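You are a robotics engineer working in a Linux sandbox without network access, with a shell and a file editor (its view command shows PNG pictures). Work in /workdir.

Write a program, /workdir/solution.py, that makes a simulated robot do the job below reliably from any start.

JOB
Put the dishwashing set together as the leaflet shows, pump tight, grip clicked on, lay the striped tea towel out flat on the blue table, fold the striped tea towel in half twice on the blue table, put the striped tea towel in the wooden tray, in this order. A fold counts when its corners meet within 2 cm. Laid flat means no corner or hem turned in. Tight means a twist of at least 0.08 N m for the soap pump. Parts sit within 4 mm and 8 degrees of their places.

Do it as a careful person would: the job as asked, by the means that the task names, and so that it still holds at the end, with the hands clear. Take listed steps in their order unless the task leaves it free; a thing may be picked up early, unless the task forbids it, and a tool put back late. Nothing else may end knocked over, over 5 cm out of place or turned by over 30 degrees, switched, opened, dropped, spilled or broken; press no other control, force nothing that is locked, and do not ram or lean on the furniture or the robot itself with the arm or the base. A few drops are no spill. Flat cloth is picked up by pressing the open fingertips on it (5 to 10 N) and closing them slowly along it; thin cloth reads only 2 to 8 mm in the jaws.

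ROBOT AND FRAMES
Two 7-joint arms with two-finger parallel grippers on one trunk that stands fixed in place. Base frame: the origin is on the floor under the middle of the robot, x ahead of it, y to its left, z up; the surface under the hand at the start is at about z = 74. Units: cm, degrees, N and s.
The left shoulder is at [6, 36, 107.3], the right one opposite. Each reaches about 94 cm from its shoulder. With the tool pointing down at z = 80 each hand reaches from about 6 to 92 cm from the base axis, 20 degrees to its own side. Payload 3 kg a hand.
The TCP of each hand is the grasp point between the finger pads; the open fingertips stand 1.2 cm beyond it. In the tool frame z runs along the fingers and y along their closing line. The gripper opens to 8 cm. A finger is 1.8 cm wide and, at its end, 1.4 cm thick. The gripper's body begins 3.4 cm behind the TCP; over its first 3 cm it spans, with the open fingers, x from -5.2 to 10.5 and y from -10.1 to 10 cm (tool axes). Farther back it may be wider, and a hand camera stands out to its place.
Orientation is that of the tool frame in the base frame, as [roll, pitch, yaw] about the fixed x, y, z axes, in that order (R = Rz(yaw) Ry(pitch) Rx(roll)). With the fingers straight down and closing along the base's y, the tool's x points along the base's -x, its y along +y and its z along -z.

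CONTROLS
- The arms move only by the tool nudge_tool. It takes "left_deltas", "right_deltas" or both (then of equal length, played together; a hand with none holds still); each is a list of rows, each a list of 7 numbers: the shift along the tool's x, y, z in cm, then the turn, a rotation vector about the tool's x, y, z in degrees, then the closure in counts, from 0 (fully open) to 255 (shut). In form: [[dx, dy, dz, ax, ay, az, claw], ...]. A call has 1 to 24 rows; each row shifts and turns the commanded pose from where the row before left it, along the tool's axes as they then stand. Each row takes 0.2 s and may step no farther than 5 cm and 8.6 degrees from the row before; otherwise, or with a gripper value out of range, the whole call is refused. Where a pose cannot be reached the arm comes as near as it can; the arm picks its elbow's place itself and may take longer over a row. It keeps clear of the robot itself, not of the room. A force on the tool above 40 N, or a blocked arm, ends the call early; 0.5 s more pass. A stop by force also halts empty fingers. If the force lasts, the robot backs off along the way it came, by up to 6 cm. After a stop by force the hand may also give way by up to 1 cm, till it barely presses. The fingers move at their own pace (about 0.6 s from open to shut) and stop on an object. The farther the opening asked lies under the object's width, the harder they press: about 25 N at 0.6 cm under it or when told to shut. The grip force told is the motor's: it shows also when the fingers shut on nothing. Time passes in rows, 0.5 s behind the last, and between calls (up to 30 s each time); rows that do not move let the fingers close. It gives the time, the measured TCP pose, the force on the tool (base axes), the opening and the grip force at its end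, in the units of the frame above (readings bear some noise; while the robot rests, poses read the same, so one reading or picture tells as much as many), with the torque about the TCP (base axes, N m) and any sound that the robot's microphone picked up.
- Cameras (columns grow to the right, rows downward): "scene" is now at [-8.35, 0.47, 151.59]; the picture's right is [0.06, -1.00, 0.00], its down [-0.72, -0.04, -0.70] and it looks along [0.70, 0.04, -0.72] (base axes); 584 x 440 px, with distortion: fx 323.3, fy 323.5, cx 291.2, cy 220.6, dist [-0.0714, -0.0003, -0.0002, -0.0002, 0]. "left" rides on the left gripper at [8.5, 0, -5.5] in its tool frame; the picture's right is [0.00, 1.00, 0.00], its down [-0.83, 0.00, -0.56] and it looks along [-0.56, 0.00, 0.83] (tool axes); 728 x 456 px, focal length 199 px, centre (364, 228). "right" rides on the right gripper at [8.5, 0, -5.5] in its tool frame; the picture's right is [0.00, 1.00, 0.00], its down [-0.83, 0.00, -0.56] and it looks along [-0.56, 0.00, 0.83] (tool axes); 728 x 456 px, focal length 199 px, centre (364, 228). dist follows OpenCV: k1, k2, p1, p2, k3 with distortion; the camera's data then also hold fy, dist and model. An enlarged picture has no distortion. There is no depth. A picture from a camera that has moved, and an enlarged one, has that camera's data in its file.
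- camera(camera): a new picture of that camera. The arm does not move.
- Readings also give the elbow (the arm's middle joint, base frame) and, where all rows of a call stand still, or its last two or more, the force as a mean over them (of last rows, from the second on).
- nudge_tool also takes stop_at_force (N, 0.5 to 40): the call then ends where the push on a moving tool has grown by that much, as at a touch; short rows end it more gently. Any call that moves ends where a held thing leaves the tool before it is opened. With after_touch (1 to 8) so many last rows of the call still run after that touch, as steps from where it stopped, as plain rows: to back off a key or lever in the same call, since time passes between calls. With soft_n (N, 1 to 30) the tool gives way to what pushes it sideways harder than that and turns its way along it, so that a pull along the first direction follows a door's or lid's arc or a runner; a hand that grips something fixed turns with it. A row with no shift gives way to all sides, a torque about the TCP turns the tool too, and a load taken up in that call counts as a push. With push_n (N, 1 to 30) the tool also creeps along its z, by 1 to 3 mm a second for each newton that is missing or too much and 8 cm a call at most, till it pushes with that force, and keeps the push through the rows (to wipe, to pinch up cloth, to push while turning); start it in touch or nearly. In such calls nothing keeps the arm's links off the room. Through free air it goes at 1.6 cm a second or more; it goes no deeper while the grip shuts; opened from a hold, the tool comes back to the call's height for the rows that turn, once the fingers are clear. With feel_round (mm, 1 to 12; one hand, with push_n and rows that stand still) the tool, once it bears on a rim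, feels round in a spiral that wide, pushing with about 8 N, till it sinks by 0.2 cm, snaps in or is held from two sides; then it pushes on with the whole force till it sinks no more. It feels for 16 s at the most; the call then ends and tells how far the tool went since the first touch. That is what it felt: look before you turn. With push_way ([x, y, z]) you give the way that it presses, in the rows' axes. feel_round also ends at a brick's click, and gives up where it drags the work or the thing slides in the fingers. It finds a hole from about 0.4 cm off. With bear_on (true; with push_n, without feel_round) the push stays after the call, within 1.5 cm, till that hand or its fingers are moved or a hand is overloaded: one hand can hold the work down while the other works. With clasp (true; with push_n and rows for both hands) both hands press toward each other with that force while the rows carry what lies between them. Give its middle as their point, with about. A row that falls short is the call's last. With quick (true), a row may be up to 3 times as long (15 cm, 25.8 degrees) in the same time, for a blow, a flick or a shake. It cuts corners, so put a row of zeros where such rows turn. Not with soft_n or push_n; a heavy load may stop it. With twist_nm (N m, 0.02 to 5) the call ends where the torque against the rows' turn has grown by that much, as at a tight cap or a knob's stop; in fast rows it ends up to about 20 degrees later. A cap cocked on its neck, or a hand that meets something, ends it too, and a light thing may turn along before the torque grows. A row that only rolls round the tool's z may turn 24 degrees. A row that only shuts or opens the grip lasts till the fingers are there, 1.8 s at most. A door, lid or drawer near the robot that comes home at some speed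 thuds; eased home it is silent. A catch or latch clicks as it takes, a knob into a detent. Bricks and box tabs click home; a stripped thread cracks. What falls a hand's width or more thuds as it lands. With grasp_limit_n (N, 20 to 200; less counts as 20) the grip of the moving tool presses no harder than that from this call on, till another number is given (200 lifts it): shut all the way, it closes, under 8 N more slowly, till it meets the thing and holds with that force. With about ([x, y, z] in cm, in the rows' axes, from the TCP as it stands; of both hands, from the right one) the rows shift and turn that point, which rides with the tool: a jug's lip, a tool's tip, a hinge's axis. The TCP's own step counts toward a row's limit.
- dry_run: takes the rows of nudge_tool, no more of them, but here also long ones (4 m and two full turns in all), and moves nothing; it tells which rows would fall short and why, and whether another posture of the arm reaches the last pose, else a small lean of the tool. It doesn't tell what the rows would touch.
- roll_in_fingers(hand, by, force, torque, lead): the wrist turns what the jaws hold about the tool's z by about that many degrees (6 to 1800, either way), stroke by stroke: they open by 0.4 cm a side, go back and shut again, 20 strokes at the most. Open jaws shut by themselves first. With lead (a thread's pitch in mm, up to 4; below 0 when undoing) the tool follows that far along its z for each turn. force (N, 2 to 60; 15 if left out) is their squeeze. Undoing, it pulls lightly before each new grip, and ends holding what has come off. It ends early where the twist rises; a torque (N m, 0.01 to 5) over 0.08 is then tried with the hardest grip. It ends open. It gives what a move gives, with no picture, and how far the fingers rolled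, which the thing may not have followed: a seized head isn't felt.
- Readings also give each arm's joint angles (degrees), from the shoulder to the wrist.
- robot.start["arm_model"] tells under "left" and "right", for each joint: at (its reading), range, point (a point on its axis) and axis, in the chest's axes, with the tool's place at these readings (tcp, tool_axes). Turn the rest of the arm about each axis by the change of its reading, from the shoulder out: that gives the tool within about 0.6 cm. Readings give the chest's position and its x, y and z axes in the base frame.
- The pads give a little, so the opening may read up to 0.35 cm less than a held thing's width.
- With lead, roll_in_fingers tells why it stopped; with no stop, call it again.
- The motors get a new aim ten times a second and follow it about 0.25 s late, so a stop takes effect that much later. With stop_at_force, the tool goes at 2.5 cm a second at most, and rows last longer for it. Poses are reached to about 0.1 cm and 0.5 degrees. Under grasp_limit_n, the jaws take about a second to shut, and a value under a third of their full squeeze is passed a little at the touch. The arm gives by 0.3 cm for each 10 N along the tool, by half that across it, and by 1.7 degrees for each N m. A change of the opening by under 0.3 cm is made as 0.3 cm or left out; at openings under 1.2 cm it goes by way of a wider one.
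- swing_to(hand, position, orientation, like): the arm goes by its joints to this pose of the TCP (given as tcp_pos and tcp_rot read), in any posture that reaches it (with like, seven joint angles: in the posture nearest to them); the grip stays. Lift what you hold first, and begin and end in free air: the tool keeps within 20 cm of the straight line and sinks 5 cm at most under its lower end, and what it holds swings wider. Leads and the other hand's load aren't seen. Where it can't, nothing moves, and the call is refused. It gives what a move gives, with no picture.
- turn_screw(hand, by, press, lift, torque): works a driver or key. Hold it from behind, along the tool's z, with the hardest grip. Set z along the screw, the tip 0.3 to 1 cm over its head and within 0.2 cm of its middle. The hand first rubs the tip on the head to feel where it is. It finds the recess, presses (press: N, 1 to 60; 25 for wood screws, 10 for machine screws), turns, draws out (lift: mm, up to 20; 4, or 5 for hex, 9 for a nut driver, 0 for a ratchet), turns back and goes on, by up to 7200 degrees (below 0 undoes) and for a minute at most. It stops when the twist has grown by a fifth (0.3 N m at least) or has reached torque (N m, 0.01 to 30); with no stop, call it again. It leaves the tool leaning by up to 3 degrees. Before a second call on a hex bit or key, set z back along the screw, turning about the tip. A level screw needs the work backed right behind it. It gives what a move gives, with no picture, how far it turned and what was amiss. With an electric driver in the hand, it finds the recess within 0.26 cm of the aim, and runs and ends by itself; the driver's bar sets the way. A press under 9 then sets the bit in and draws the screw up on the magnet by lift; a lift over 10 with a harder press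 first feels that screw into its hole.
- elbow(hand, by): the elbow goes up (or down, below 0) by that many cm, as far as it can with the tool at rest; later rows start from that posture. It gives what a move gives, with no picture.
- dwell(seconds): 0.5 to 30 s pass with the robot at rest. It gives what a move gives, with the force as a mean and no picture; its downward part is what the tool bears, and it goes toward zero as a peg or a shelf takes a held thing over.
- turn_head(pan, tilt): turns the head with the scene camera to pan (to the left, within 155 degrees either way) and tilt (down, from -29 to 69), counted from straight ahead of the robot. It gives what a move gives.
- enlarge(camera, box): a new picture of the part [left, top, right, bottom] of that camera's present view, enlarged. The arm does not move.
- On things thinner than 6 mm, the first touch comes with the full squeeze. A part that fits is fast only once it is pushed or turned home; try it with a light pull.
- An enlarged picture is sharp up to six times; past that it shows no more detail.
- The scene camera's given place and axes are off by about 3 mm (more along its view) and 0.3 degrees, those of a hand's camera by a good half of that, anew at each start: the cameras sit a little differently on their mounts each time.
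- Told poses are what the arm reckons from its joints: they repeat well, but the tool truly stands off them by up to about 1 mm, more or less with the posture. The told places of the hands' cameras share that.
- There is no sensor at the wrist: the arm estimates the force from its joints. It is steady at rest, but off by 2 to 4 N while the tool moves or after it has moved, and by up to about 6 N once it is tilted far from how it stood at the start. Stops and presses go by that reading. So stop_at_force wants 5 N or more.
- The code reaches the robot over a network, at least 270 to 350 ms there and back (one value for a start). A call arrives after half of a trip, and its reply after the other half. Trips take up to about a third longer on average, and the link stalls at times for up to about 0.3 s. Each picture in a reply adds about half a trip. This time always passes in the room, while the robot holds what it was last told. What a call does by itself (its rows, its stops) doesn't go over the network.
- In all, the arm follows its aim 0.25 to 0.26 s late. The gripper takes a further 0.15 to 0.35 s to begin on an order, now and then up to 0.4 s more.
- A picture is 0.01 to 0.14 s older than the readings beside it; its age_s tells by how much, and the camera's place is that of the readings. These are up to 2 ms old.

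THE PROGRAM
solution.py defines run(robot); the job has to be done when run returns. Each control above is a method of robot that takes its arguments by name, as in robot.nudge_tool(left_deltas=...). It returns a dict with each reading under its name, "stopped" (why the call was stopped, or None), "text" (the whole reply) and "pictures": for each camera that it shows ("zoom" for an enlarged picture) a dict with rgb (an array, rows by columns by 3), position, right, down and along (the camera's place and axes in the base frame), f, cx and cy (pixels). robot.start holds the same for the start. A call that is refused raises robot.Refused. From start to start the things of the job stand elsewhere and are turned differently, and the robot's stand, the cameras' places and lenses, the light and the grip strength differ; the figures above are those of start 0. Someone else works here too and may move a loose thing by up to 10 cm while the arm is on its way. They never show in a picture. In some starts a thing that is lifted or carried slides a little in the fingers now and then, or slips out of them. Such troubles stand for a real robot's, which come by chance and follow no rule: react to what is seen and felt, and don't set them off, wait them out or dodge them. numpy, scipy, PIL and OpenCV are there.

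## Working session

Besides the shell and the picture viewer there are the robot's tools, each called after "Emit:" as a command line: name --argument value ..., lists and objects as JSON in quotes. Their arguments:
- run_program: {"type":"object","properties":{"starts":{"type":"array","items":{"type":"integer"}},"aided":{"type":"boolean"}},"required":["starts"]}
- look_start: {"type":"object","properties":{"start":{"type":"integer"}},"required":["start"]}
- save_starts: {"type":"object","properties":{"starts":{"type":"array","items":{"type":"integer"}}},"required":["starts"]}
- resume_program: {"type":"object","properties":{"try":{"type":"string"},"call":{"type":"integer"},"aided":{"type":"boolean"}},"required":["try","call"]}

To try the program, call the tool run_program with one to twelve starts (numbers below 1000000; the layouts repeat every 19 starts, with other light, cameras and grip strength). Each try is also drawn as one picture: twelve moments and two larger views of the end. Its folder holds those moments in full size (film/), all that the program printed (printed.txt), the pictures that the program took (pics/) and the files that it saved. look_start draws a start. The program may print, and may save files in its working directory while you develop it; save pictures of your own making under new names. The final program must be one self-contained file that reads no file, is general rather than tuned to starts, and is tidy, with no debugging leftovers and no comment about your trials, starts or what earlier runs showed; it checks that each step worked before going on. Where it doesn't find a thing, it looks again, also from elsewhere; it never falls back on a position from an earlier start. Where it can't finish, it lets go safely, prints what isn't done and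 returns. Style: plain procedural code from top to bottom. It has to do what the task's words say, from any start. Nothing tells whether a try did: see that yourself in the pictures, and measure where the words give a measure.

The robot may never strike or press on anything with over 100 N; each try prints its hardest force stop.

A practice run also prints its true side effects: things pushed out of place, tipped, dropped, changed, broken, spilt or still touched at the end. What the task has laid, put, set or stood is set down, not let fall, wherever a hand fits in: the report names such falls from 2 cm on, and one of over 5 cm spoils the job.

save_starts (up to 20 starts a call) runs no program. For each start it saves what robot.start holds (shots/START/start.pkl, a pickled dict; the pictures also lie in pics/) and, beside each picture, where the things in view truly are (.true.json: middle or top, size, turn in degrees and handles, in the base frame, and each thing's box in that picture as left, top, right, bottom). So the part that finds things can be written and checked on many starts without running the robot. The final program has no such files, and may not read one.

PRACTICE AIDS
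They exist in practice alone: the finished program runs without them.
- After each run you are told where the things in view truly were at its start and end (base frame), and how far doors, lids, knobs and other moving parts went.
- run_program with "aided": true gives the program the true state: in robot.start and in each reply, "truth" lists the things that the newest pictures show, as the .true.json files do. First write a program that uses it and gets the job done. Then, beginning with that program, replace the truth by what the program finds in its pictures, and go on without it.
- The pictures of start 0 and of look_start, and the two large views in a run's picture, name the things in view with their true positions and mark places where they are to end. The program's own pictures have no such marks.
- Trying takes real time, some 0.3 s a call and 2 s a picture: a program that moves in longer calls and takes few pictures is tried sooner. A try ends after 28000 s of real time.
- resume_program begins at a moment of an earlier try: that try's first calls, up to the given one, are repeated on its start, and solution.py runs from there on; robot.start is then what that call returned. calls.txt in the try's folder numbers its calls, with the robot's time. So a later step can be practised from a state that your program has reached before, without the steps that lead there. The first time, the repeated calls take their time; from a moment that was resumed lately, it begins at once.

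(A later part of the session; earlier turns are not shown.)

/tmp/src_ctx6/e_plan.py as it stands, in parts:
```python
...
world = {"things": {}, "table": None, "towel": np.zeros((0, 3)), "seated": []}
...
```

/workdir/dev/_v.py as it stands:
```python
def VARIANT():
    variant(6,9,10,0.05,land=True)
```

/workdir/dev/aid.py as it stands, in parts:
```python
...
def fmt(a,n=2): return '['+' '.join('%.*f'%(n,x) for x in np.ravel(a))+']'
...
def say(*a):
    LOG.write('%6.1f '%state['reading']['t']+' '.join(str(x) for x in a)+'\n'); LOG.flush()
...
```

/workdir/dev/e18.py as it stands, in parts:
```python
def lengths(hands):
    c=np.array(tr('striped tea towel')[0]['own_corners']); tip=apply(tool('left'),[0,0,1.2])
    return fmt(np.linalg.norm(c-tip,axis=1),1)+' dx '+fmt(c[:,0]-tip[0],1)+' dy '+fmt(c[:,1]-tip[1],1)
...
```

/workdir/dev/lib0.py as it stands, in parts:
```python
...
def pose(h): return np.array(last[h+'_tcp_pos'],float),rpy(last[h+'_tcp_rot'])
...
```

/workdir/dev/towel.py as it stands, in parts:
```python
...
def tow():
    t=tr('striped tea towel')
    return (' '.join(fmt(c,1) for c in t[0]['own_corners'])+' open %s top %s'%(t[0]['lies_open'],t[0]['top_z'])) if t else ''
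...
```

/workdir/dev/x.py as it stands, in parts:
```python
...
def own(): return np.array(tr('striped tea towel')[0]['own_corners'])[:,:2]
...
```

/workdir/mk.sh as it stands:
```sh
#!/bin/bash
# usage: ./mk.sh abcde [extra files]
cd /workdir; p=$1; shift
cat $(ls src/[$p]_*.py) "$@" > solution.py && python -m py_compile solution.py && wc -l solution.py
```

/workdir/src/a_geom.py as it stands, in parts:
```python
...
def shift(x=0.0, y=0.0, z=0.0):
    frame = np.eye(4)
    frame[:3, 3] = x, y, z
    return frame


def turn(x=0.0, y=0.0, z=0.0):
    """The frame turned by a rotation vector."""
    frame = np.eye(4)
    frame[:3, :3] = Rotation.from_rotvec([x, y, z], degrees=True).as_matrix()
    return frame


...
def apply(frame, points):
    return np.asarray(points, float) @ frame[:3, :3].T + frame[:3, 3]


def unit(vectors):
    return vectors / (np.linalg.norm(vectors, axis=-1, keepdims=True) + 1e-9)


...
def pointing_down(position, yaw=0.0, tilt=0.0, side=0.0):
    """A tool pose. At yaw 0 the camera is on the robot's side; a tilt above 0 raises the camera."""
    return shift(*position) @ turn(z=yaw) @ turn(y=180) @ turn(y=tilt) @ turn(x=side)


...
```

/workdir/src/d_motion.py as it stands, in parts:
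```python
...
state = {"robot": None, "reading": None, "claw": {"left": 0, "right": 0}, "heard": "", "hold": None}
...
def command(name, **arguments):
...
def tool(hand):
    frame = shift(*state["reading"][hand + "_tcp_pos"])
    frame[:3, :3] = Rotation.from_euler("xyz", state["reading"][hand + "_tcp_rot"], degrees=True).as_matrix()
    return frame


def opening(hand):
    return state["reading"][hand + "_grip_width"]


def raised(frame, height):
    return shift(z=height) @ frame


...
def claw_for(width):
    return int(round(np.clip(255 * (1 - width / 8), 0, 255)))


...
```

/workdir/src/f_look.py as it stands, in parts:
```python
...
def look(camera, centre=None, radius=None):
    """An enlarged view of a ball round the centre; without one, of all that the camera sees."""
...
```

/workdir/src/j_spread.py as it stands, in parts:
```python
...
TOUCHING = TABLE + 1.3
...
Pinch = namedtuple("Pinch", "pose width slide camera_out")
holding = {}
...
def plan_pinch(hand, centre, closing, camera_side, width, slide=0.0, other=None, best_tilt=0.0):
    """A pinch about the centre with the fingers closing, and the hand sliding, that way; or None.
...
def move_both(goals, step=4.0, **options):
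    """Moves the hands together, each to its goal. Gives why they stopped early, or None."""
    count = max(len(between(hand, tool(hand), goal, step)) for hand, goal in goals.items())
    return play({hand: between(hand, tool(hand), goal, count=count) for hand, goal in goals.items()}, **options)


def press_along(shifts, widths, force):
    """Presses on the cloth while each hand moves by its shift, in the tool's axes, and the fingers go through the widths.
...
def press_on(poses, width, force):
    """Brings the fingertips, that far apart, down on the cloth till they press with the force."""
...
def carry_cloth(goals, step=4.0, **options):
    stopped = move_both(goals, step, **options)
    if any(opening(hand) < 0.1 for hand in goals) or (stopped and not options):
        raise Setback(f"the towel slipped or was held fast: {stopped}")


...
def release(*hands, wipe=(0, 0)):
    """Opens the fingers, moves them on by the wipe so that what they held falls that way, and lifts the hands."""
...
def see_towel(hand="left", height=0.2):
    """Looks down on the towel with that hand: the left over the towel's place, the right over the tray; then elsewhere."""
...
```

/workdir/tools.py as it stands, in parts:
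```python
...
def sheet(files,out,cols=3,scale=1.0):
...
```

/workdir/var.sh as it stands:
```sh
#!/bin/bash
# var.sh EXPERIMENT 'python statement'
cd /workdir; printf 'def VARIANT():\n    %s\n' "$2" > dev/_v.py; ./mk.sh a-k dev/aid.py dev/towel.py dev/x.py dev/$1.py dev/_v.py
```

```bash
cd /workdir && cat runs/029_start18/log.txt | cut -c1-250; ls runs/029_start18; rm -f v.png; python -c "
from tools import *
import glob
sheet(sorted(glob.glob('runs/029_start18/snap*.jpg'))+sorted(glob.glob('runs/029_start18/chart*.jpg')),'v.png',3,1.0)"
```

```text
 862.3 table ((39.9, 99.9), (-65.0, 55.0)) leaflet None [41.2 -1.7 74.1] [72.7 -2.1 75.0] [72.5 -1.3 75.1] [41.5 -1.3 74.2] open 0.52 top 75.3
 878.9 pressed l z75.51 F10.4 r z75.43 F9.4
 878.9 torques [0.38, 0.14, 0.04] [0.25, 0.33, 0.05]
 887.0 TRIAL (6, 9, 10, 0.05, 2.0) dt 8.1 open 0.25 0.36 inner near,far 0.5 0.9 outer near,far 2.0 2.3
 890.3   HANG [17.6 17.0 13.9 14.1] dx [-3.7 4.5 2.2 -1.4] dy [-2.8 -3.9 2.4 2.2]
 894.0   at 36.4 17 [34.2 -15.3 68.9] [41.7 -11.0 75.2] [37.4 -1.6 77.6] [33.4 -1.5 77.4] open 0.12 top 93.0
 895.9   at 36.4 9 [36.4 -16.2 60.6] [36.7 -13.5 62.3] [38.6 -1.5 69.9] [35.4 -1.7 69.2] open 0.11 top 85.0
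 898.2   at 47.9 3 [38.3 -16.4 61.6] [40.6 -12.0 63.3] [39.4 -1.1 70.4] [36.7 -1.7 70.7] open 0.22 top 78.9
 900.5   at 60.9 2.5 [39.3 -16.7 74.4] [40.5 -11.8 74.1] [48.9 -1.2 74.1] [48.0 -1.5 74.1] open 0.3 top 78.5
 901.8   at 64.1 1 [42.0 -17.1 74.4] [43.0 -12.2 74.1] [51.3 -1.5 74.1] [50.4 -1.7 74.1] open 0.31 top 77.4
 908.8 released ('left', 'right') {'wipe': array([4.5, 0. ])} [41.9 -17.0 74.4] [43.0 -12.1 74.1] [51.3 -1.4 74.1] [50.6 -1.6 74.1] open 0.33 top 76.5
 917.6 chart #0 area 0.35 [41.9 -17.0 74.4] [43.0 -12.1 74.1] [51.3 -1.4 74.1] [50.6 -1.6 74.1] open 0.33 top 76.5
calls.txt
chart00.jpg
film
film.png
log.txt
pics
printed.txt
snap900.jpg
snap901.jpg
solution.py
```

View /workdir/v.png

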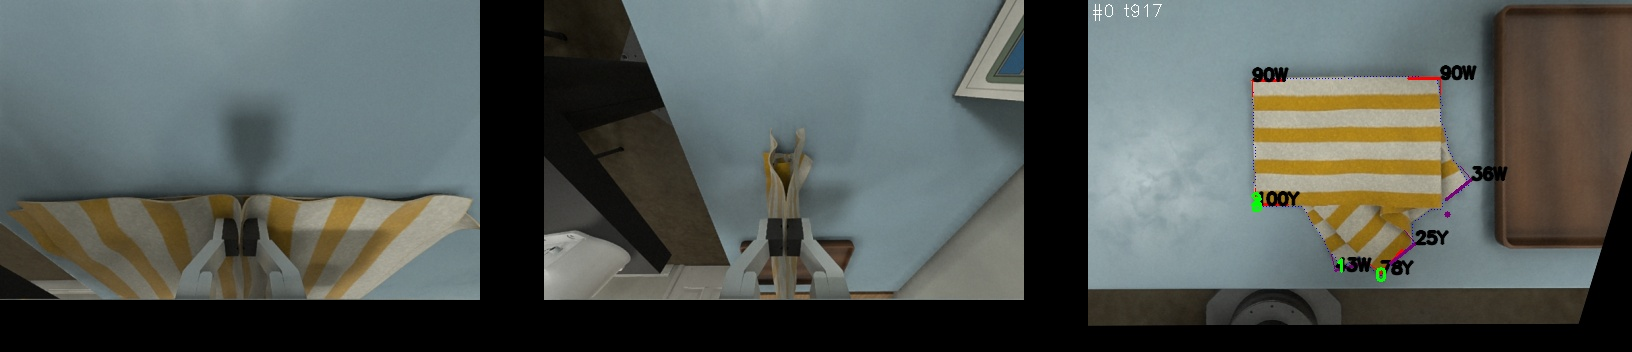

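```bash
cd /workdir; grep -nE "pinch|pressed|  at|released|take" runs/028_start18/log.txt | tail -32 | cut -c1-220; ./var.sh e18 'variant(8,9,8,0.0,land=True)'
```

```text
35: 784.8 take right [71.4 -5.3 75.3 180.7 0.0 -0.0] -0.0 6
36: 784.8 take left [42.7 -5.7 75.3 -179.3 0.0 -0.0] -0.0 6
37: 806.7 pressed r z75.38 F8.1 l z75.42 F7.7
39: 813.3 pinch 0.25 0.25 [41.3 -26.4 74.3] [72.8 -25.8 74.1] [71.9 14.9 74.6] [40.9 14.1 74.1] open 0.9 top 76.0
40: 817.9   at [71.4 -5.4 97.7] [42.7 -5.6 97.8] [40.9 -5.9 75.7] [72.0 -5.7 76.1] [71.5 -2.3 75.9] [41.3 -4.9 75.6] open 0.07 top 98.3 q [4 40 29] [4 11 45]
41: 820.6   at [71.8 6.0 97.7] [43.0 6.0 97.8] [41.3 7.4 75.9] [72.5 7.3 76.2] [72.0 10.4 76.2] [41.7 8.5 75.9] open 0.09 top 98.4 q [15 49 28] [-2 -6 41]
42: 823.2   at [71.7 -3.8 92.4] [42.9 -4.0 92.2] [41.2 3.5 74.1] [72.3 3.3 75.2] [71.9 4.9 74.9] [41.6 4.5 74.1] open 0.21 top 92.9 q [6 45 28] [6 16 42]
43: 827.1   at [71.8 -19.1 77.9] [43.1 -19.0 77.9] [41.2 0.3 74.1] [72.6 0.0 75.0] [72.4 1.0 75.1] [41.5 1.0 74.2] open 0.47 top 78.4 q [-6 50 23] [30 49 28]
44: 829.1   at [71.8 -22.0 76.3] [43.0 -22.0 76.3] [41.2 -1.7 74.1] [72.7 -2.1 75.0] [72.5 -1.3 75.1] [41.5 -1.3 74.2] open 0.49 top 76.8 q [-8 50 22] [34 54 28]
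45: 837.3 released ('right', 'left') {'wipe': array([ 0. , -4.5])} [41.2 -1.7 74.1] [72.7 -2.1 75.0] [72.5 -1.3 75.1] [41.5 -1.3 74.2] open 0.52 top 75.3
50: 862.3 take left [56.9 -2.8 75.3 -90.0 -0.0 -0.0] 0.0 7
51: 862.3 take right [56.9 -22.2 75.3 90.0 -0.0 -0.0] -0.0 7
52: 877.0 pressed l z75.54 F7.4 r z75.43 F7.6
53: 886.9 pinch 0.67 0.36 [43.9 -1.4 74.1] [70.1 -1.8 75.0] [70.0 -1.1 75.2] [45.4 -0.9 74.3] open 0.45 top 76.5
54: 891.1   at [56.9 -2.8 90.3] [56.9 -22.2 90.3] [55.7 -1.2 75.2] [57.4 -2.1 75.4] [59.0 -1.1 76.4] [54.6 -0.7 77.7] open 0.09 top 91.0 q [7 32 34] [-28 15 43]
55: 894.0   at [43.7 -3.0 90.3] [43.7 -22.5 90.3] [41.5 -1.6 75.4] [43.3 -2.4 75.4] [45.0 -1.4 76.2] [41.2 -0.8 77.8] open 0.08 top 91.0 q [6 17 40] [-26 -10 48]
56: 896.6   at [53.6 -3.1 84.8] [53.6 -22.3 84.9] [44.9 -1.6 74.2] [45.4 -2.0 74.1] [52.8 -3.9 74.1] [47.0 -0.6 74.8] open 0.17 top 85.5 q [10 34 31] [-28 20 41]
57: 899.2   at [61.2 -3.0 77.8] [61.1 -22.4 77.7] [49.3 -1.0 74.3] [49.7 -1.4 74.1] [54.8 -3.1 74.1] [51.7 0.1 75.1] open 0.23 top 78.4 q [13 50 25] [-18 38 30]
58: 901.1   at [64.1 -3.1 76.8] [64.1 -22.4 76.4] [51.4 -0.9 74.6] [51.6 -1.4 74.1] [56.6 -2.8 74.1] [53.7 -0.1 75.4] open 0.24 top 77.4 q [13 55 25] [-16 43 28]
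59: 910.0 released ('left', 'right') {'wipe': array([5., 0.])} [51.8 -0.6 74.3] [52.0 -1.0 74.1] [57.0 -2.6 74.1] [53.8 0.1 75.2] open 0.27 top 76.6
63: 935.5 take right [58.7 -18.6 75.3 -4.2 -0.0 0.0] 2.5 5
64: 944.6 pressed r z75.57 F7.9
65: 947.9 pinch 0.42 [53.9 2.7 74.3] [54.0 2.2 74.1] [58.8 -0.4 74.1] [55.2 0.9 74.8] open 0.24 top 77.9
66: 952.6   at [59.9 -26.4 84.4] [58.0 -6.7 74.6] [58.3 -7.1 74.1] [62.0 -10.2 74.1] [57.6 -13.1 75.5] open 0.23 top 84.8 q [-20 24 28]
2213 solution.py
```

Emit:
resume_program --try "028_start18" --call 413 --aided true

```text
start 18: the program ran to its end; ended at 925 s after 24 calls; force stops 0; side effects: st grid on the floor; st pad1 on the floor; st pad2 on the floor; st bottle on the floor; st pump on the floor; st soap on the floor; picture: runs/030_start18/film.png
truly, at the start (base frame, cm): stoneware organizer middle [71.6, 26.5, 75.5], turned -102.0 degrees; drain insert middle [58.0, 20.5, 76.3], turned -15.0 degrees; scouring pad middle [64.9, 45.8, 76.5], turned -130.0 degrees; scouring pad middle [47.2, 13.4, 76.5], turned -122.0 degrees; amber soap bottle middle [70.8, -2.8, 79.1], turned 87.0 degrees; brush cup middle [47.3, -3.6, 75.4], turned 3.0 degrees; dish soap cake middle [54.3, 8.9, 74.6], turned -20.0 degrees; pot brush head middle [47.1, 21.9, 76.3], turned -96.0 degrees; soap pump middle [51.2, 6.6, 76.2], turned 33.0 degrees; pot brush grip middle [61.5, -1.3, 75.8], turned 40.0 degrees; striped tea towel middle [68.0, -15.7, 76.7], its own corners [[69.4, -14.0, 74.3], [78.9, -8.5, 76.7], [66.7, -10.9, 79.8], [62.1, -27.8, 74.1]], 16% lying open; blue table top [69.9, -5.0, 74.0], turned -90.0 degrees; tray top [60.0, -42.0, 74.5], turned -90.0 degrees; pump stand middle [57.5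, 34.0, 78.2], turned -90.0 degrees; wooden tray middle [60.0, -42.0, 75.1], turned -90.0 degrees
truly, at the end (base frame, cm): stoneware organizer middle [68.9, 40.0, 75.5], turned -82.0 degrees; drain insert middle [37.2, 67.5, 2.8], turned 31.0 degrees; scouring pad middle [42.8, 79.5, 1.7], turned 155.0 degrees; scouring pad middle [41.8, 75.5, 2.9], turned 154.0 degrees; amber soap bottle middle [55.7, 70.5, 2.9], turned 90.0 degrees; brush cup middle [-231.0, -580.0, -5998.7], turned -24.0 degrees; dish soap cake middle [30.0, 69.8, 2.1], turned -24.0 degrees; pot brush head middle [38.6, 71.0, 2.8], turned 133.0 degrees; soap pump middle [37.5, 75.3, 2.8], turned -93.0 degrees; pot brush grip middle [36.0, 79.4, 2.3], turned -146.0 degrees; striped tea towel middle [56.8, -15.1, 74.6], its own corners [[41.7, -17.9, 74.6], [54.2, -12.0, 74.1], [53.2, -0.6, 74.1], [52.5, -2.0, 74.2]], 36% lying open; blue table top [69.9, -5.0, 74.0], turned -90.0 degrees; tray top [60.0, -42.0, 74.5], turned -90.0 degrees
```

```bash
cd /workdir; cat > sn.sh <<'E'
#!/bin/bash
# sn.sh RUN [cols scale]: log + sheet of snaps and charts
cd /workdir; d=$(ls -d runs/$1_start* | head -1); cut -c1-250 $d/log.txt; rm -f v.png
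python -c "
from tools import *
import glob
sheet(sorted(glob.glob('$d/snap*.jpg'))+sorted(glob.glob('$d/chart*.jpg')),'v.png',${2:-3},${3:-1.0})"
E
chmod +x sn.sh; ./sn.sh 030
```

```text
 862.3 table ((39.9, 99.9), (-65.0, 55.0)) leaflet None [41.2 -1.7 74.1] [72.7 -2.1 75.0] [72.5 -1.3 75.1] [41.5 -1.3 74.2] open 0.52 top 75.3
 879.1 pressed l z75.51 F12.2 r z75.43 F7.4
 879.1 torques [0.36, 0.21, 0.02] [0.12, 0.38, 0.06]
 893.0 TRIAL (8, 9, 8, 0.0, 2.0) dt 13.9 open 0.31 0.5 inner near,far 0.4 2.5 outer near,far 3.6 4.4
 896.3   HANG [22.7 19.2 11.8 12.3] dx [-10.4 7.9 1.1 -1.4] dy [-11.0 -7.2 3.6 2.4]
 899.9   at 36.4 17 [39.1 -14.3 74.2] [47.8 -12.5 75.2] [38.2 -0.4 79.7] [34.6 -1.6 79.1] open 0.16 top 93.5
 901.6   at 36.4 9 [39.2 -14.2 74.1] [46.9 -12.3 75.1] [38.6 -1.0 72.1] [35.4 -1.7 71.1] open 0.16 top 85.6
 903.9   at 47.9 3 [40.1 -15.0 74.1] [48.2 -11.9 75.2] [39.9 -1.5 72.0] [37.2 -2.6 72.3] open 0.21 top 79.6
 906.2   at 60.9 2.5 [40.8 -15.0 75.0] [52.2 -11.6 74.1] [50.3 -0.5 74.1] [49.6 -1.7 74.2] open 0.3 top 79.1
 908.1   at 64.1 1 [42.3 -18.1 74.8] [54.4 -12.1 74.1] [53.1 -0.7 74.1] [52.4 -2.0 74.2] open 0.32 top 77.5
 915.9 released ('left', 'right') {'wipe': array([5.5, 0. ])} [41.7 -17.9 74.6] [54.2 -12.0 74.1] [53.2 -0.6 74.1] [52.5 -2.0 74.2] open 0.36 top 76.7
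 924.1 chart #0 area 0.38 [41.7 -17.9 74.6] [54.2 -12.0 74.1] [53.2 -0.6 74.1] [52.5 -2.0 74.2] open 0.36 top 76.7
```

View /workdir/v.png

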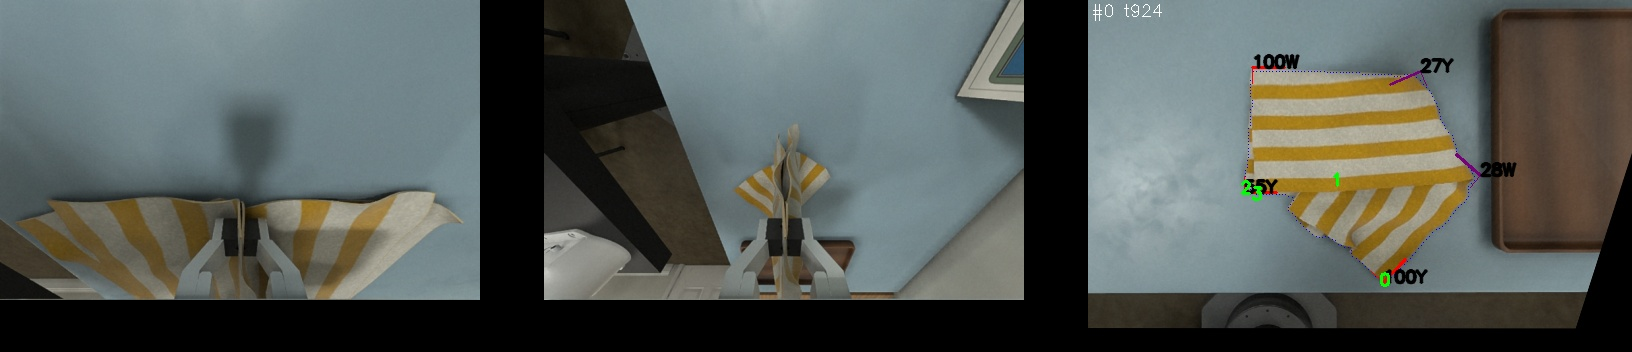

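```bash
cd /workdir
cat >> dev/e18.py <<'E'
def geometry(w,inset,tilt=0):
    c=own(); near,far=(c[0]+c[3])/2,(c[1]+c[2])/2; left=(near+far)/2; across=unit(far-near); line=np.array([across[1],-across[0]])
    return {'left':plan_pinch('left',left+inset*line,across,-line,w,best_tilt=tilt),'right':plan_pinch('right',left+20.8*line,across,line,w)}
def closing(hands,stages,force,wig,c1):
    for widths in stages:
        t=state['reading']['t']
        rows={h+'_deltas':[[wig*(-1)**k,0,0,0,0,0,claw_for(x)] for k,x in enumerate(widths)] for h in hands}
        state['claw'].update(dict.fromkeys(hands,claw_for(widths[-1])))
        command('nudge_tool',**rows,push_n=force,grasp_limit_n=200); d=own()-c1; r=state['reading']
        say('  close dt %.1f'%(r['t']-t),*['%s w%.2f z%.2f F%s'%(h[0],opening(h),tool(h)[2,3],fmt(r[h+'_contact_force'],1)) for h in hands],'inner %.1f %.1f outer %.1f %.1f'%(d[0,0],-d[1,0],d[3,0],-d[2,0]),'dy',fmt(d[:,1],1))
def pic(n,h='left'):
    v=look(h); cv2.imwrite('snap9%02d.jpg'%n,cv2.resize(v['rgb'][:,:,::-1],(480,300),interpolation=cv2.INTER_AREA))
def hang(P,land):
    move_both({h:raised(P[h].pose,17) for h in P},step=2); say('  HANG',lengths(P),opening('left'),opening('right')); pic(9)
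    if land:
        mid=np.mean([p.pose[0,3] for p in P.values()]); f=world['table'][0][0]
        for x,h in ((f-3.5,17),(f-3.5,9),(f+8,3),(f+21,2.5),(f+24.2,1)):
            carry_cloth({k:shift(x-mid,0,h)@p.pose for k,p in P.items()},step=2.0); say('  at',x,h,tow())
        release(*P,wipe=np.array([P['left'].width/2+1.5,0])); see_towel()
def v2(w,force,wig,inset=2.0,land=False,per=4,tilt=0):
    P=geometry(w,inset,tilt); holding.update(P); press_on({h:p.pose for h,p in P.items()},w,force); c1=own()
    closing(P,np.linspace(w,0,3*per+1)[1:].reshape(3,per).tolist()+[[0,0]],force,wig,c1); pic(0); hang(P,land)
E
./var.sh e18 'v2(7,5,0.1)'
```

```text
2235 solution.py
```

Emit:
resume_program --try "028_start18" --call 413 --aided true

```text
start 18: the program ran to its end; ended at 891 s after 15 calls; force stops 0; side effects: st grid on the floor; st pad1 on the floor; st pad2 on the floor; st bottle on the floor; st pump on the floor; st soap on the floor; picture: runs/031_start18/film.png
truly, at the start (base frame, cm): stoneware organizer middle [71.6, 26.5, 75.5], turned -102.0 degrees; drain insert middle [58.0, 20.5, 76.3], turned -15.0 degrees; scouring pad middle [64.9, 45.8, 76.5], turned -130.0 degrees; scouring pad middle [47.2, 13.4, 76.5], turned -122.0 degrees; amber soap bottle middle [70.8, -2.8, 79.1], turned 87.0 degrees; brush cup middle [47.3, -3.6, 75.4], turned 3.0 degrees; dish soap cake middle [54.3, 8.9, 74.6], turned -20.0 degrees; pot brush head middle [47.1, 21.9, 76.3], turned -96.0 degrees; soap pump middle [51.2, 6.6, 76.2], turned 33.0 degrees; pot brush grip middle [61.5, -1.3, 75.8], turned 40.0 degrees; striped tea towel middle [68.0, -15.7, 76.7], its own corners [[69.4, -14.0, 74.3], [78.9, -8.5, 76.7], [66.7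, -10.9, 79.8], [62.1, -27.8, 74.1]], 16% lying open; blue table top [69.9, -5.0, 74.0], turned -90.0 degrees; tray top [60.0, -42.0, 74.5], turned -90.0 degrees; pump stand middle [57.5, 34.0, 78.2], turned -90.0 degrees; wooden tray middle [60.0, -42.0, 75.1], turned -90.0 degrees
truly, at the end (base frame, cm): stoneware organizer middle [68.9, 40.0, 75.5], turned -82.0 degrees; drain insert middle [37.2, 67.5, 2.8], turned 31.0 degrees; scouring pad middle [42.8, 79.5, 1.7], turned 155.0 degrees; scouring pad middle [41.8, 75.5, 2.9], turned 154.0 degrees; amber soap bottle middle [55.7, 70.5, 2.9], turned 90.0 degrees; brush cup middle [-231.0, -580.0, -5998.7], turned -24.0 degrees; dish soap cake middle [30.0, 69.8, 2.1], turned -24.0 degrees; pot brush head middle [38.6, 71.0, 2.8], turned 133.0 degrees; soap pump middle [37.5, 75.3, 2.8], turned -93.0 degrees; pot brush grip middle [36.0, 79.4, 2.3], turned -146.0 degrees; striped tea towel middle [56.9, -12.0, 84.5], its own corners [[55.9, -1.6, 76.8], [58.0, -2.0, 77.3], [59.8, -1.2, 78.2], [55.3, -0.2, 79.7]], 8% lying open; blue table top [69.9, -5.0, 74.0], turned -90.0 degrees; tray top [60.0, -42.0, 74.5], turned -90.0 degrees; wooden tray middle [60.0, -42.0, 75.1], turned -90.0 degrees; pump stand middle [57.5, 34.0, 78.2], turned -90.0 degrees; leaflet middle [89.7, 23.0, 87.3], turned -90.0 degrees
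```

```bash
cd /workdir; ./sn.sh 031
```

```text
 862.3 table ((39.9, 99.9), (-65.0, 55.0)) leaflet None [41.2 -1.7 74.1] [72.7 -2.1 75.0] [72.5 -1.3 75.1] [41.5 -1.3 74.2] open 0.52 top 75.3
 879.4 pressed l z75.55 F5.0 r z75.45 F5.1
 881.0   close dt 1.6 l w4.56 z75.57 F[0.9 -1.7 5.2] r w4.42 z75.44 F[0.2 -1.8 3.7] inner 1.0 1.2 outer 1.1 1.1 dy [0.0 0.0 -0.1 0.0]
 883.3   close dt 2.3 l w2.13 z75.58 F[0.4 -1.6 5.9] r w2.30 z75.43 F[0.8 -1.1 4.3] inner 2.2 2.4 outer 2.2 2.4 dy [0.0 0.4 0.2 0.0]
 885.0   close dt 1.7 l w0.39 z75.66 F[0.8 -2.0 4.1] r w0.64 z75.43 F[1.4 -0.6 4.7] inner 2.7 2.3 outer 3.6 2.3 dy [0.6 0.1 -0.1 0.6]
 886.2   close dt 1.2 l w0.39 z75.64 F[0.9 -1.2 5.3] r w0.64 z75.43 F[1.1 -0.7 4.8] inner 2.7 2.3 outer 3.6 2.3 dy [0.6 0.1 -0.1 0.6]
 890.3   HANG [14.3 13.8 13.4 12.0] dx [-1.1 0.7 2.9 -1.8] dy [2.2 1.7 2.5 3.5] 0.39 0.64
```

```bash
cd /workdir
cat >> dev/e18.py <<'E'
def report(hands,c1,t):
    d=own()-c1; r=state['reading']
    say('  close dt %.1f'%(r['t']-t),*['%s w%.2f z%.2f F%s'%(h[0],opening(h),tool(h)[2,3],fmt(r[h+'_contact_force'],1)) for h in hands],'inner %.1f %.1f outer %.1f %.1f'%(d[0,0],-d[1,0],d[3,0],-d[2,0]),'dy',fmt(d[:,1],1))
def v3(w,force,last,lift,inset=2.0,land=False,n=8,m=4):
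    P=geometry(w,inset); holding.update(P); press_on({h:p.pose for h,p in P.items()},w,force); c1=own()
    closing(P,[np.linspace(w,last,n+1)[1:]],force,0.1,c1); pic(0); t=state['reading']['t']
    rows=[[0,0,-lift,0,0,0,claw_for(last)]]+[[0.1*(-1)**k,0,0,0,0,0,claw_for(x)] for k,x in enumerate(list(np.linspace(last,0,m+1)[1:])+[0,0])]
    state['claw'].update(dict.fromkeys(P,255)); command('nudge_tool',left_deltas=rows,right_deltas=rows,grasp_limit_n=200); report(P,c1,t); pic(1); hang(P,land)
E
./var.sh e18 'v3(7,5,2.2,0.3,land=True)'
```

```text
2243 solution.py
```

Emit:
resume_program --try "028_start18" --call 413 --aided true

```text
start 18: the program ran to its end; ended at 917 s after 26 calls; force stops 0; side effects: st grid on the floor; st pad1 on the floor; st pad2 on the floor; st bottle on the floor; st pump on the floor; st soap on the floor; picture: runs/032_start18/film.png
truly, at the start (base frame, cm): stoneware organizer middle [71.6, 26.5, 75.5], turned -102.0 degrees; drain insert middle [58.0, 20.5, 76.3], turned -15.0 degrees; scouring pad middle [64.9, 45.8, 76.5], turned -130.0 degrees; scouring pad middle [47.2, 13.4, 76.5], turned -122.0 degrees; amber soap bottle middle [70.8, -2.8, 79.1], turned 87.0 degrees; brush cup middle [47.3, -3.6, 75.4], turned 3.0 degrees; dish soap cake middle [54.3, 8.9, 74.6], turned -20.0 degrees; pot brush head middle [47.1, 21.9, 76.3], turned -96.0 degrees; soap pump middle [51.2, 6.6, 76.2], turned 33.0 degrees; pot brush grip middle [61.5, -1.3, 75.8], turned 40.0 degrees; striped tea towel middle [68.0, -15.7, 76.7], its own corners [[69.4, -14.0, 74.3], [78.9, -8.5, 76.7], [66.7, -10.9, 79.8], [62.1, -27.8, 74.1]], 16% lying open; blue table top [69.9, -5.0, 74.0], turned -90.0 degrees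; tray top [60.0, -42.0, 74.5], turned -90.0 degrees; pump stand middle [57.5, 34.0, 78.2], turned -90.0 degrees; wooden tray middle [60.0, -42.0, 75.1], turned -90.0 degrees
truly, at the end (base frame, cm): stoneware organizer middle [68.9, 40.0, 75.5], turned -82.0 degrees; drain insert middle [37.2, 67.5, 2.8], turned 31.0 degrees; scouring pad middle [42.8, 79.5, 1.7], turned 155.0 degrees; scouring pad middle [41.8, 75.5, 2.9], turned 154.0 degrees; amber soap bottle middle [55.7, 70.5, 2.9], turned 90.0 degrees; brush cup middle [-231.0, -580.0, -5998.7], turned -24.0 degrees; dish soap cake middle [30.0, 69.8, 2.1], turned -24.0 degrees; pot brush head middle [38.6, 71.0, 2.8], turned 133.0 degrees; soap pump middle [37.5, 75.3, 2.8], turned -93.0 degrees; pot brush grip middle [36.0, 79.4, 2.3], turned -146.0 degrees; striped tea towel middle [56.1, -15.3, 74.6], its own corners [[41.9, -18.5, 74.5], [42.7, -19.0, 74.1], [50.8, -2.1, 74.1], [50.6, -1.8, 74.2]], 32% lying open; blue table top [69.9, -5.0, 74.0], turned -90.0 degrees; tray top [60.0, -42.0, 74.5], turned -90.0 degrees
```

```bash
cd /workdir; ./sn.sh 032 2
```

```text
 862.3 table ((39.9, 99.9), (-65.0, 55.0)) leaflet None [41.2 -1.7 74.1] [72.7 -2.1 75.0] [72.5 -1.3 75.1] [41.5 -1.3 74.2] open 0.52 top 75.3
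 880.1 pressed l z75.57 F5.0 r z75.44 F4.3
 883.3   close dt 3.2 l w2.10 z75.59 F[1.4 -0.6 3.4] r w2.24 z75.43 F[0.4 1.4 3.9] inner 1.1 1.5 outer 2.3 2.2 dy [-0.5 -0.5 0.1 -0.2]
 886.2   close dt 2.9 l w0.25 z75.80 F[3.4 -0.8 2.4] r w0.36 z75.50 F[0.7 2.0 -1.9] inner 0.4 1.3 outer 1.6 2.2 dy [-0.6 -0.7 0.0 -0.3]
 889.5   HANG [17.9 17.0 13.9 14.0] dx [-4.3 3.7 1.6 -2.3] dy [-4.1 -4.4 1.8 1.6] 0.25 0.36
 893.2   at 36.4 17 [38.1 -11.6 69.4] [41.8 -10.6 75.2] [38.1 -1.8 77.7] [33.9 -1.5 77.6] open 0.12 top 92.9
 895.1   at 36.4 9 [34.0 -16.9 60.6] [37.1 -15.2 62.4] [38.8 -1.7 69.8] [35.6 -1.8 69.3] open 0.11 top 85.0
 897.4   at 47.9 3 [34.0 -17.8 62.4] [37.6 -17.3 63.0] [39.3 -1.8 70.0] [38.5 -1.7 69.9] open 0.21 top 78.9
 899.6   at 60.9 2.5 [39.1 -18.0 74.6] [39.9 -18.6 74.1] [48.3 -1.9 74.1] [48.1 -1.4 74.2] open 0.28 top 78.3
 901.0   at 64.1 1 [41.9 -18.4 74.6] [42.7 -18.9 74.1] [50.8 -2.1 74.1] [50.5 -1.6 74.2] open 0.29 top 77.2
 908.1 released ('left', 'right') {'wipe': array([5., 0.])} [41.9 -18.5 74.5] [42.7 -19.0 74.1] [50.8 -2.1 74.1] [50.6 -1.8 74.2] open 0.32 top 76.5
 916.4 chart #0 area 0.33 [41.9 -18.5 74.5] [42.7 -19.0 74.1] [50.8 -2.1 74.1] [50.6 -1.8 74.2] open 0.32 top 76.5
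```

View /workdir/v.png

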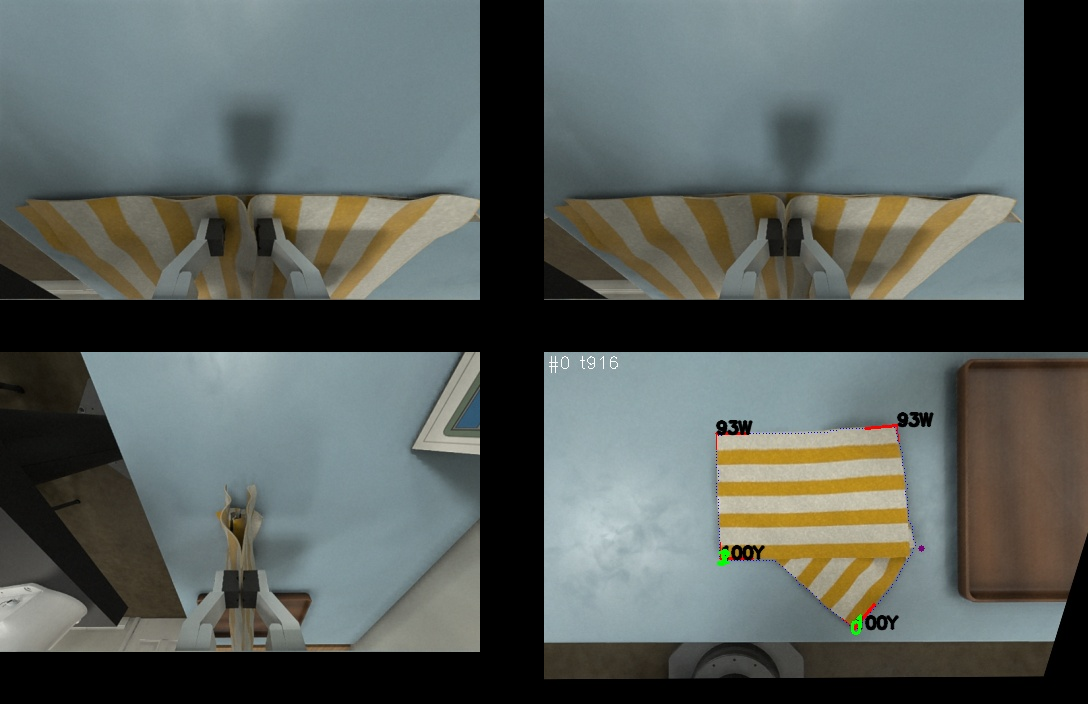

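```bash
cd /workdir
grep -n "def pointing_down" -A6 src/a_geom.py; grep -n "HAND_BOXES\b" -B1 -A4 src/e_plan.py | head -40
cat >> dev/e18.py <<'E'
def side_shot(n,c,r=9):
    v=look('scene',np.array(c),r); cv2.imwrite('snap9%02d.jpg'%n,cv2.resize(v['rgb'][:,:,::-1],(480,362),interpolation=cv2.INTER_AREA))
def v4(w,tilt,force,gap=0.6,land=True):
    P=geometry(6,2.0); c=own(); hem=np.array([c[:,0].mean(),c[:,1].max()])
    pose=pointing_down([hem[0],hem[1]+gap-w/2,TOUCHING],0); tip=apply(pose,[0,0,1.2])
    pose=shift(*tip)@turn(x=-tilt)@shift(*-tip)@pose; pose=raised(pose,(w/2+1.4)*np.sin(np.radians(tilt))-0.1)
    P['left']=Pinch(pose,w,-w/2,True); holding.update(P)
    state['claw']['right']=claw_for(6); press_on({'right':P['right'].pose},6,5)
    press_on({'left':pose},w,force); c1=own(); pic(0); t=state['reading']['t']
    dz=w*np.tan(np.radians(tilt))
    for k,widths in enumerate(np.linspace(w,0,9)[1:].reshape(2,4)):
        press_along({'left':(0,-w/4,dz/2)},list(widths)+([0,0] if k else []),force); report(P,c1,t); pic(1+k)
    closing(['right'],[list(np.linspace(6,0,11)[1:])+[0,0]],6,0.1,c1); report(P,c1,t)
    P['left']=Pinch(raised(tool('left'),TOUCHING-tool('left')[2,3]),2,0,True)
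    hang(P,False); side_shot(10,[57,-10,84],14)
    if land:
        mid=np.mean([p.pose[0,3] for p in P.values()]); f=world['table'][0][0]
        for x,h in ((f-3.5,18),(f-3.5,9),(f+8,3),(f+21,2.5),(f+24.2,1)):
            carry_cloth({k:shift(x-mid,0,h)@p.pose for k,p in P.items()},step=2.0); say('  at',x,h,tow())
        pic(11); release(*P,wipe=np.array([4.5,0])); see_towel()
E
sed -i 's/raised(P\[h\].pose,17)/raised(P[h].pose,18)/' dev/e18.py
./var.sh e18 'v4(5,5,6)'
```

```text
53:def pointing_down(position, yaw=0.0, tilt=0.0, side=0.0):
54-    """A tool pose. At yaw 0 the camera is on the robot's side; a tilt above 0 raises the camera."""
55-    return shift(*position) @ turn(z=yaw) @ turn(y=180) @ turn(y=tilt) @ turn(x=side)
56-
57-
58-# ---------------------------------------------------------------- shapes
59-
3-# Boxes in the tool frame, each (lowest corner, highest corner).
4:HAND_BOXES = [((-1.7, -10.2, -5.0), (1.7, 10.2, -3.4)), ((-2.4, -10.2, -8.0), (2.4, 10.2, -5.0)),
5-              ((-3.2, -10.2, -11.5), (3.2, 10.2, -8.0)), ((-5.2, -1.7, -8.9), (0.0, 1.7, -4.3)),
6-              ((7.2, -1.5, -8.7), (11.0, 1.5, -4.5)), ((0.0, -1.5, -11.5), (9.0, 1.5, -6.4)),
7-              ((-4.6, -4.6, -16.0), (4.6, 4.6, -11.5)), ((-6.0, -6.0, -27.0), (6.0, 6.0, -16.0))]
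8-FINGER_STEPS = [(-0.3, 1.2, 1.5), (-1.8, -0.3, 2.0), (-3.4, -1.8, 2.6)]
--
40-    """The least gap round the hand at a pose and on its way in. Only the fingers may touch the own points."""
41:    gaps = [height_over_table(pose, HAND_BOXES), height_over_table(pose, fingers) + 0.8,
42:            clearance(pose, HAND_BOXES, own) + 0.8]
43-    for back in (0, 2.5, 5, 7.5):
44-        if min(gaps) > 0:
45:            gaps.append(clearance(pose @ shift(z=-back), HAND_BOXES + fingers, points))
46-    return min(gaps)
47-
48-
49-def way_over(hand, start, goal, boxes, points):
--
64-    """Takes the hand, and the load's boxes, over everything to the goal."""
65:    boxes = HAND_BOXES + finger_boxes(opening(hand), max(opening(hand), 8 - state["claw"][hand] * 8 / 255)) + list(load)
66-    stopped = move(hand, *way_over(hand, tool(hand), goal, boxes, obstacles(*but)))
67-    if stopped:
68-        raise Setback(f"the {hand} hand was stopped on its way: {stopped}")
69-    if np.linalg.norm(tool(hand)[:3, 3] - goal[:3, 3]) > 1.5:
2263 solution.py
```

Emit:
resume_program --try "028_start18" --call 413 --aided true

```text
start 18: the program ran to its end; ended at 922 s after 33 calls; force stops 0; side effects: st grid on the floor; st pad1 on the floor; st pad2 on the floor; st bottle on the floor; st pump on the floor; st soap on the floor; picture: runs/033_start18/film.png
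truly, at the start (base frame, cm): stoneware organizer middle [71.6, 26.5, 75.5], turned -102.0 degrees; drain insert middle [58.0, 20.5, 76.3], turned -15.0 degrees; scouring pad middle [64.9, 45.8, 76.5], turned -130.0 degrees; scouring pad middle [47.2, 13.4, 76.5], turned -122.0 degrees; amber soap bottle middle [70.8, -2.8, 79.1], turned 87.0 degrees; brush cup middle [47.3, -3.6, 75.4], turned 3.0 degrees; dish soap cake middle [54.3, 8.9, 74.6], turned -20.0 degrees; pot brush head middle [47.1, 21.9, 76.3], turned -96.0 degrees; soap pump middle [51.2, 6.6, 76.2], turned 33.0 degrees; pot brush grip middle [61.5, -1.3, 75.8], turned 40.0 degrees; striped tea towel middle [68.0, -15.7, 76.7], its own corners [[69.4, -14.0, 74.3], [78.9, -8.5, 76.7], [66.7, -10.9, 79.8], [62.1, -27.8, 74.1]], 16% lying open; blue table top [69.9, -5.0, 74.0], turned -90.0 degrees; tray top [60.0, -42.0, 74.5], turned -90.0 degrees; pump stand middle [57.5, 34.0, 78.2], turned -90.0 degrees; wooden tray middle [60.0, -42.0, 75.1], turned -90.0 degrees
truly, at the end (base frame, cm): stoneware organizer middle [68.9, 40.0, 75.5], turned -82.0 degrees; drain insert middle [37.2, 67.5, 2.8], turned 31.0 degrees; scouring pad middle [42.8, 79.5, 1.7], turned 155.0 degrees; scouring pad middle [41.8, 75.5, 2.9], turned 154.0 degrees; amber soap bottle middle [55.7, 70.5, 2.9], turned 90.0 degrees; brush cup middle [-231.0, -580.0, -5998.7], turned -24.0 degrees; dish soap cake middle [30.0, 69.8, 2.1], turned -24.0 degrees; pot brush head middle [38.6, 71.0, 2.8], turned 133.0 degrees; soap pump middle [37.5, 75.3, 2.8], turned -93.0 degrees; pot brush grip middle [36.0, 79.4, 2.3], turned -146.0 degrees; striped tea towel middle [57.8, -15.5, 75.1], its own corners [[42.8, -18.9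, 74.8], [54.9, -10.4, 74.1], [58.6, -0.6, 74.1], [51.2, -3.3, 74.1]], 32% lying open; blue table top [69.9, -5.0, 74.0], turned -90.0 degrees; tray top [60.0, -42.0, 74.5], turned -90.0 degrees
```

```bash
cd /workdir; ./sn.sh 033 3
```

```text
 862.3 table ((39.9, 99.9), (-65.0, 55.0)) leaflet None [41.2 -1.7 74.1] [72.7 -2.1 75.0] [72.5 -1.3 75.1] [41.5 -1.3 74.2] open 0.52 top 75.3
 873.1 pressed r z75.45 F5.3
 883.2 pressed l z75.60 F5.4
 885.9   close dt 2.7 l w2.52 z75.48 F[2.2 0.0 4.7] r w5.96 z75.45 F[-1.3 1.0 3.0] inner 0.5 0.4 outer 0.6 0.5 dy [0.0 -0.1 -0.1 -0.1]
 888.7   close dt 5.5 l w0.28 z75.48 F[3.7 1.7 6.2] r w5.96 z75.45 F[-1.4 1.3 3.2] inner 1.2 1.2 outer 1.5 1.1 dy [-0.1 -0.1 -0.2 -0.1]
 892.6   close dt 3.9 r w0.34 z75.42 F[-1.0 1.1 8.0] inner 0.8 0.8 outer 1.1 0.7 dy [-1.4 -1.7 -1.8 -1.5]
 892.6   close dt 9.4 l w0.28 z75.48 F[3.7 1.6 5.7] r w0.34 z75.42 F[-1.0 1.1 8.0] inner 0.8 0.8 outer 1.1 0.7 dy [-1.4 -1.7 -1.8 -1.5]
 895.3   HANG [19.2 18.3 12.1 10.8] dx [-4.8 5.9 5.5 -2.0] dy [-5.4 -4.7 4.4 3.1] 0.28 0.34
 899.5   at 36.4 18 [33.1 -21.7 70.1] [41.8 -10.9 75.2] [40.9 -1.3 82.2] [32.4 -2.2 81.9] open 0.15 top 94.0
 901.4   at 36.4 9 [36.7 -21.4 60.7] [41.8 -10.4 74.1] [41.1 -2.4 74.1] [33.8 -2.2 73.1] open 0.15 top 85.0
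 903.7   at 47.9 3 [37.5 -20.3 64.2] [41.9 -10.5 74.1] [45.4 -2.3 74.1] [37.2 -4.8 69.5] open 0.23 top 79.0
 906.2   at 60.9 2.5 [39.4 -19.5 74.8] [51.6 -10.8 74.7] [57.9 -2.6 74.1] [47.0 -4.0 74.1] open 0.28 top 78.4
 907.5   at 64.1 1 [42.4 -19.3 74.8] [54.4 -10.7 74.7] [60.1 -1.8 74.1] [50.0 -3.7 74.1] open 0.29 top 77.9
 915.2 released ('left', 'right') {'wipe': array([4.5, 0. ])} [42.8 -18.9 74.8] [54.9 -10.4 74.1] [58.6 -0.6 74.1] [51.2 -3.3 74.1] open 0.32 top 77.8
 921.3 chart #0 area 0.34 [42.8 -18.9 74.8] [54.9 -10.4 74.1] [58.6 -0.6 74.1] [51.2 -3.3 74.1] open 0.32 top 77.8
```

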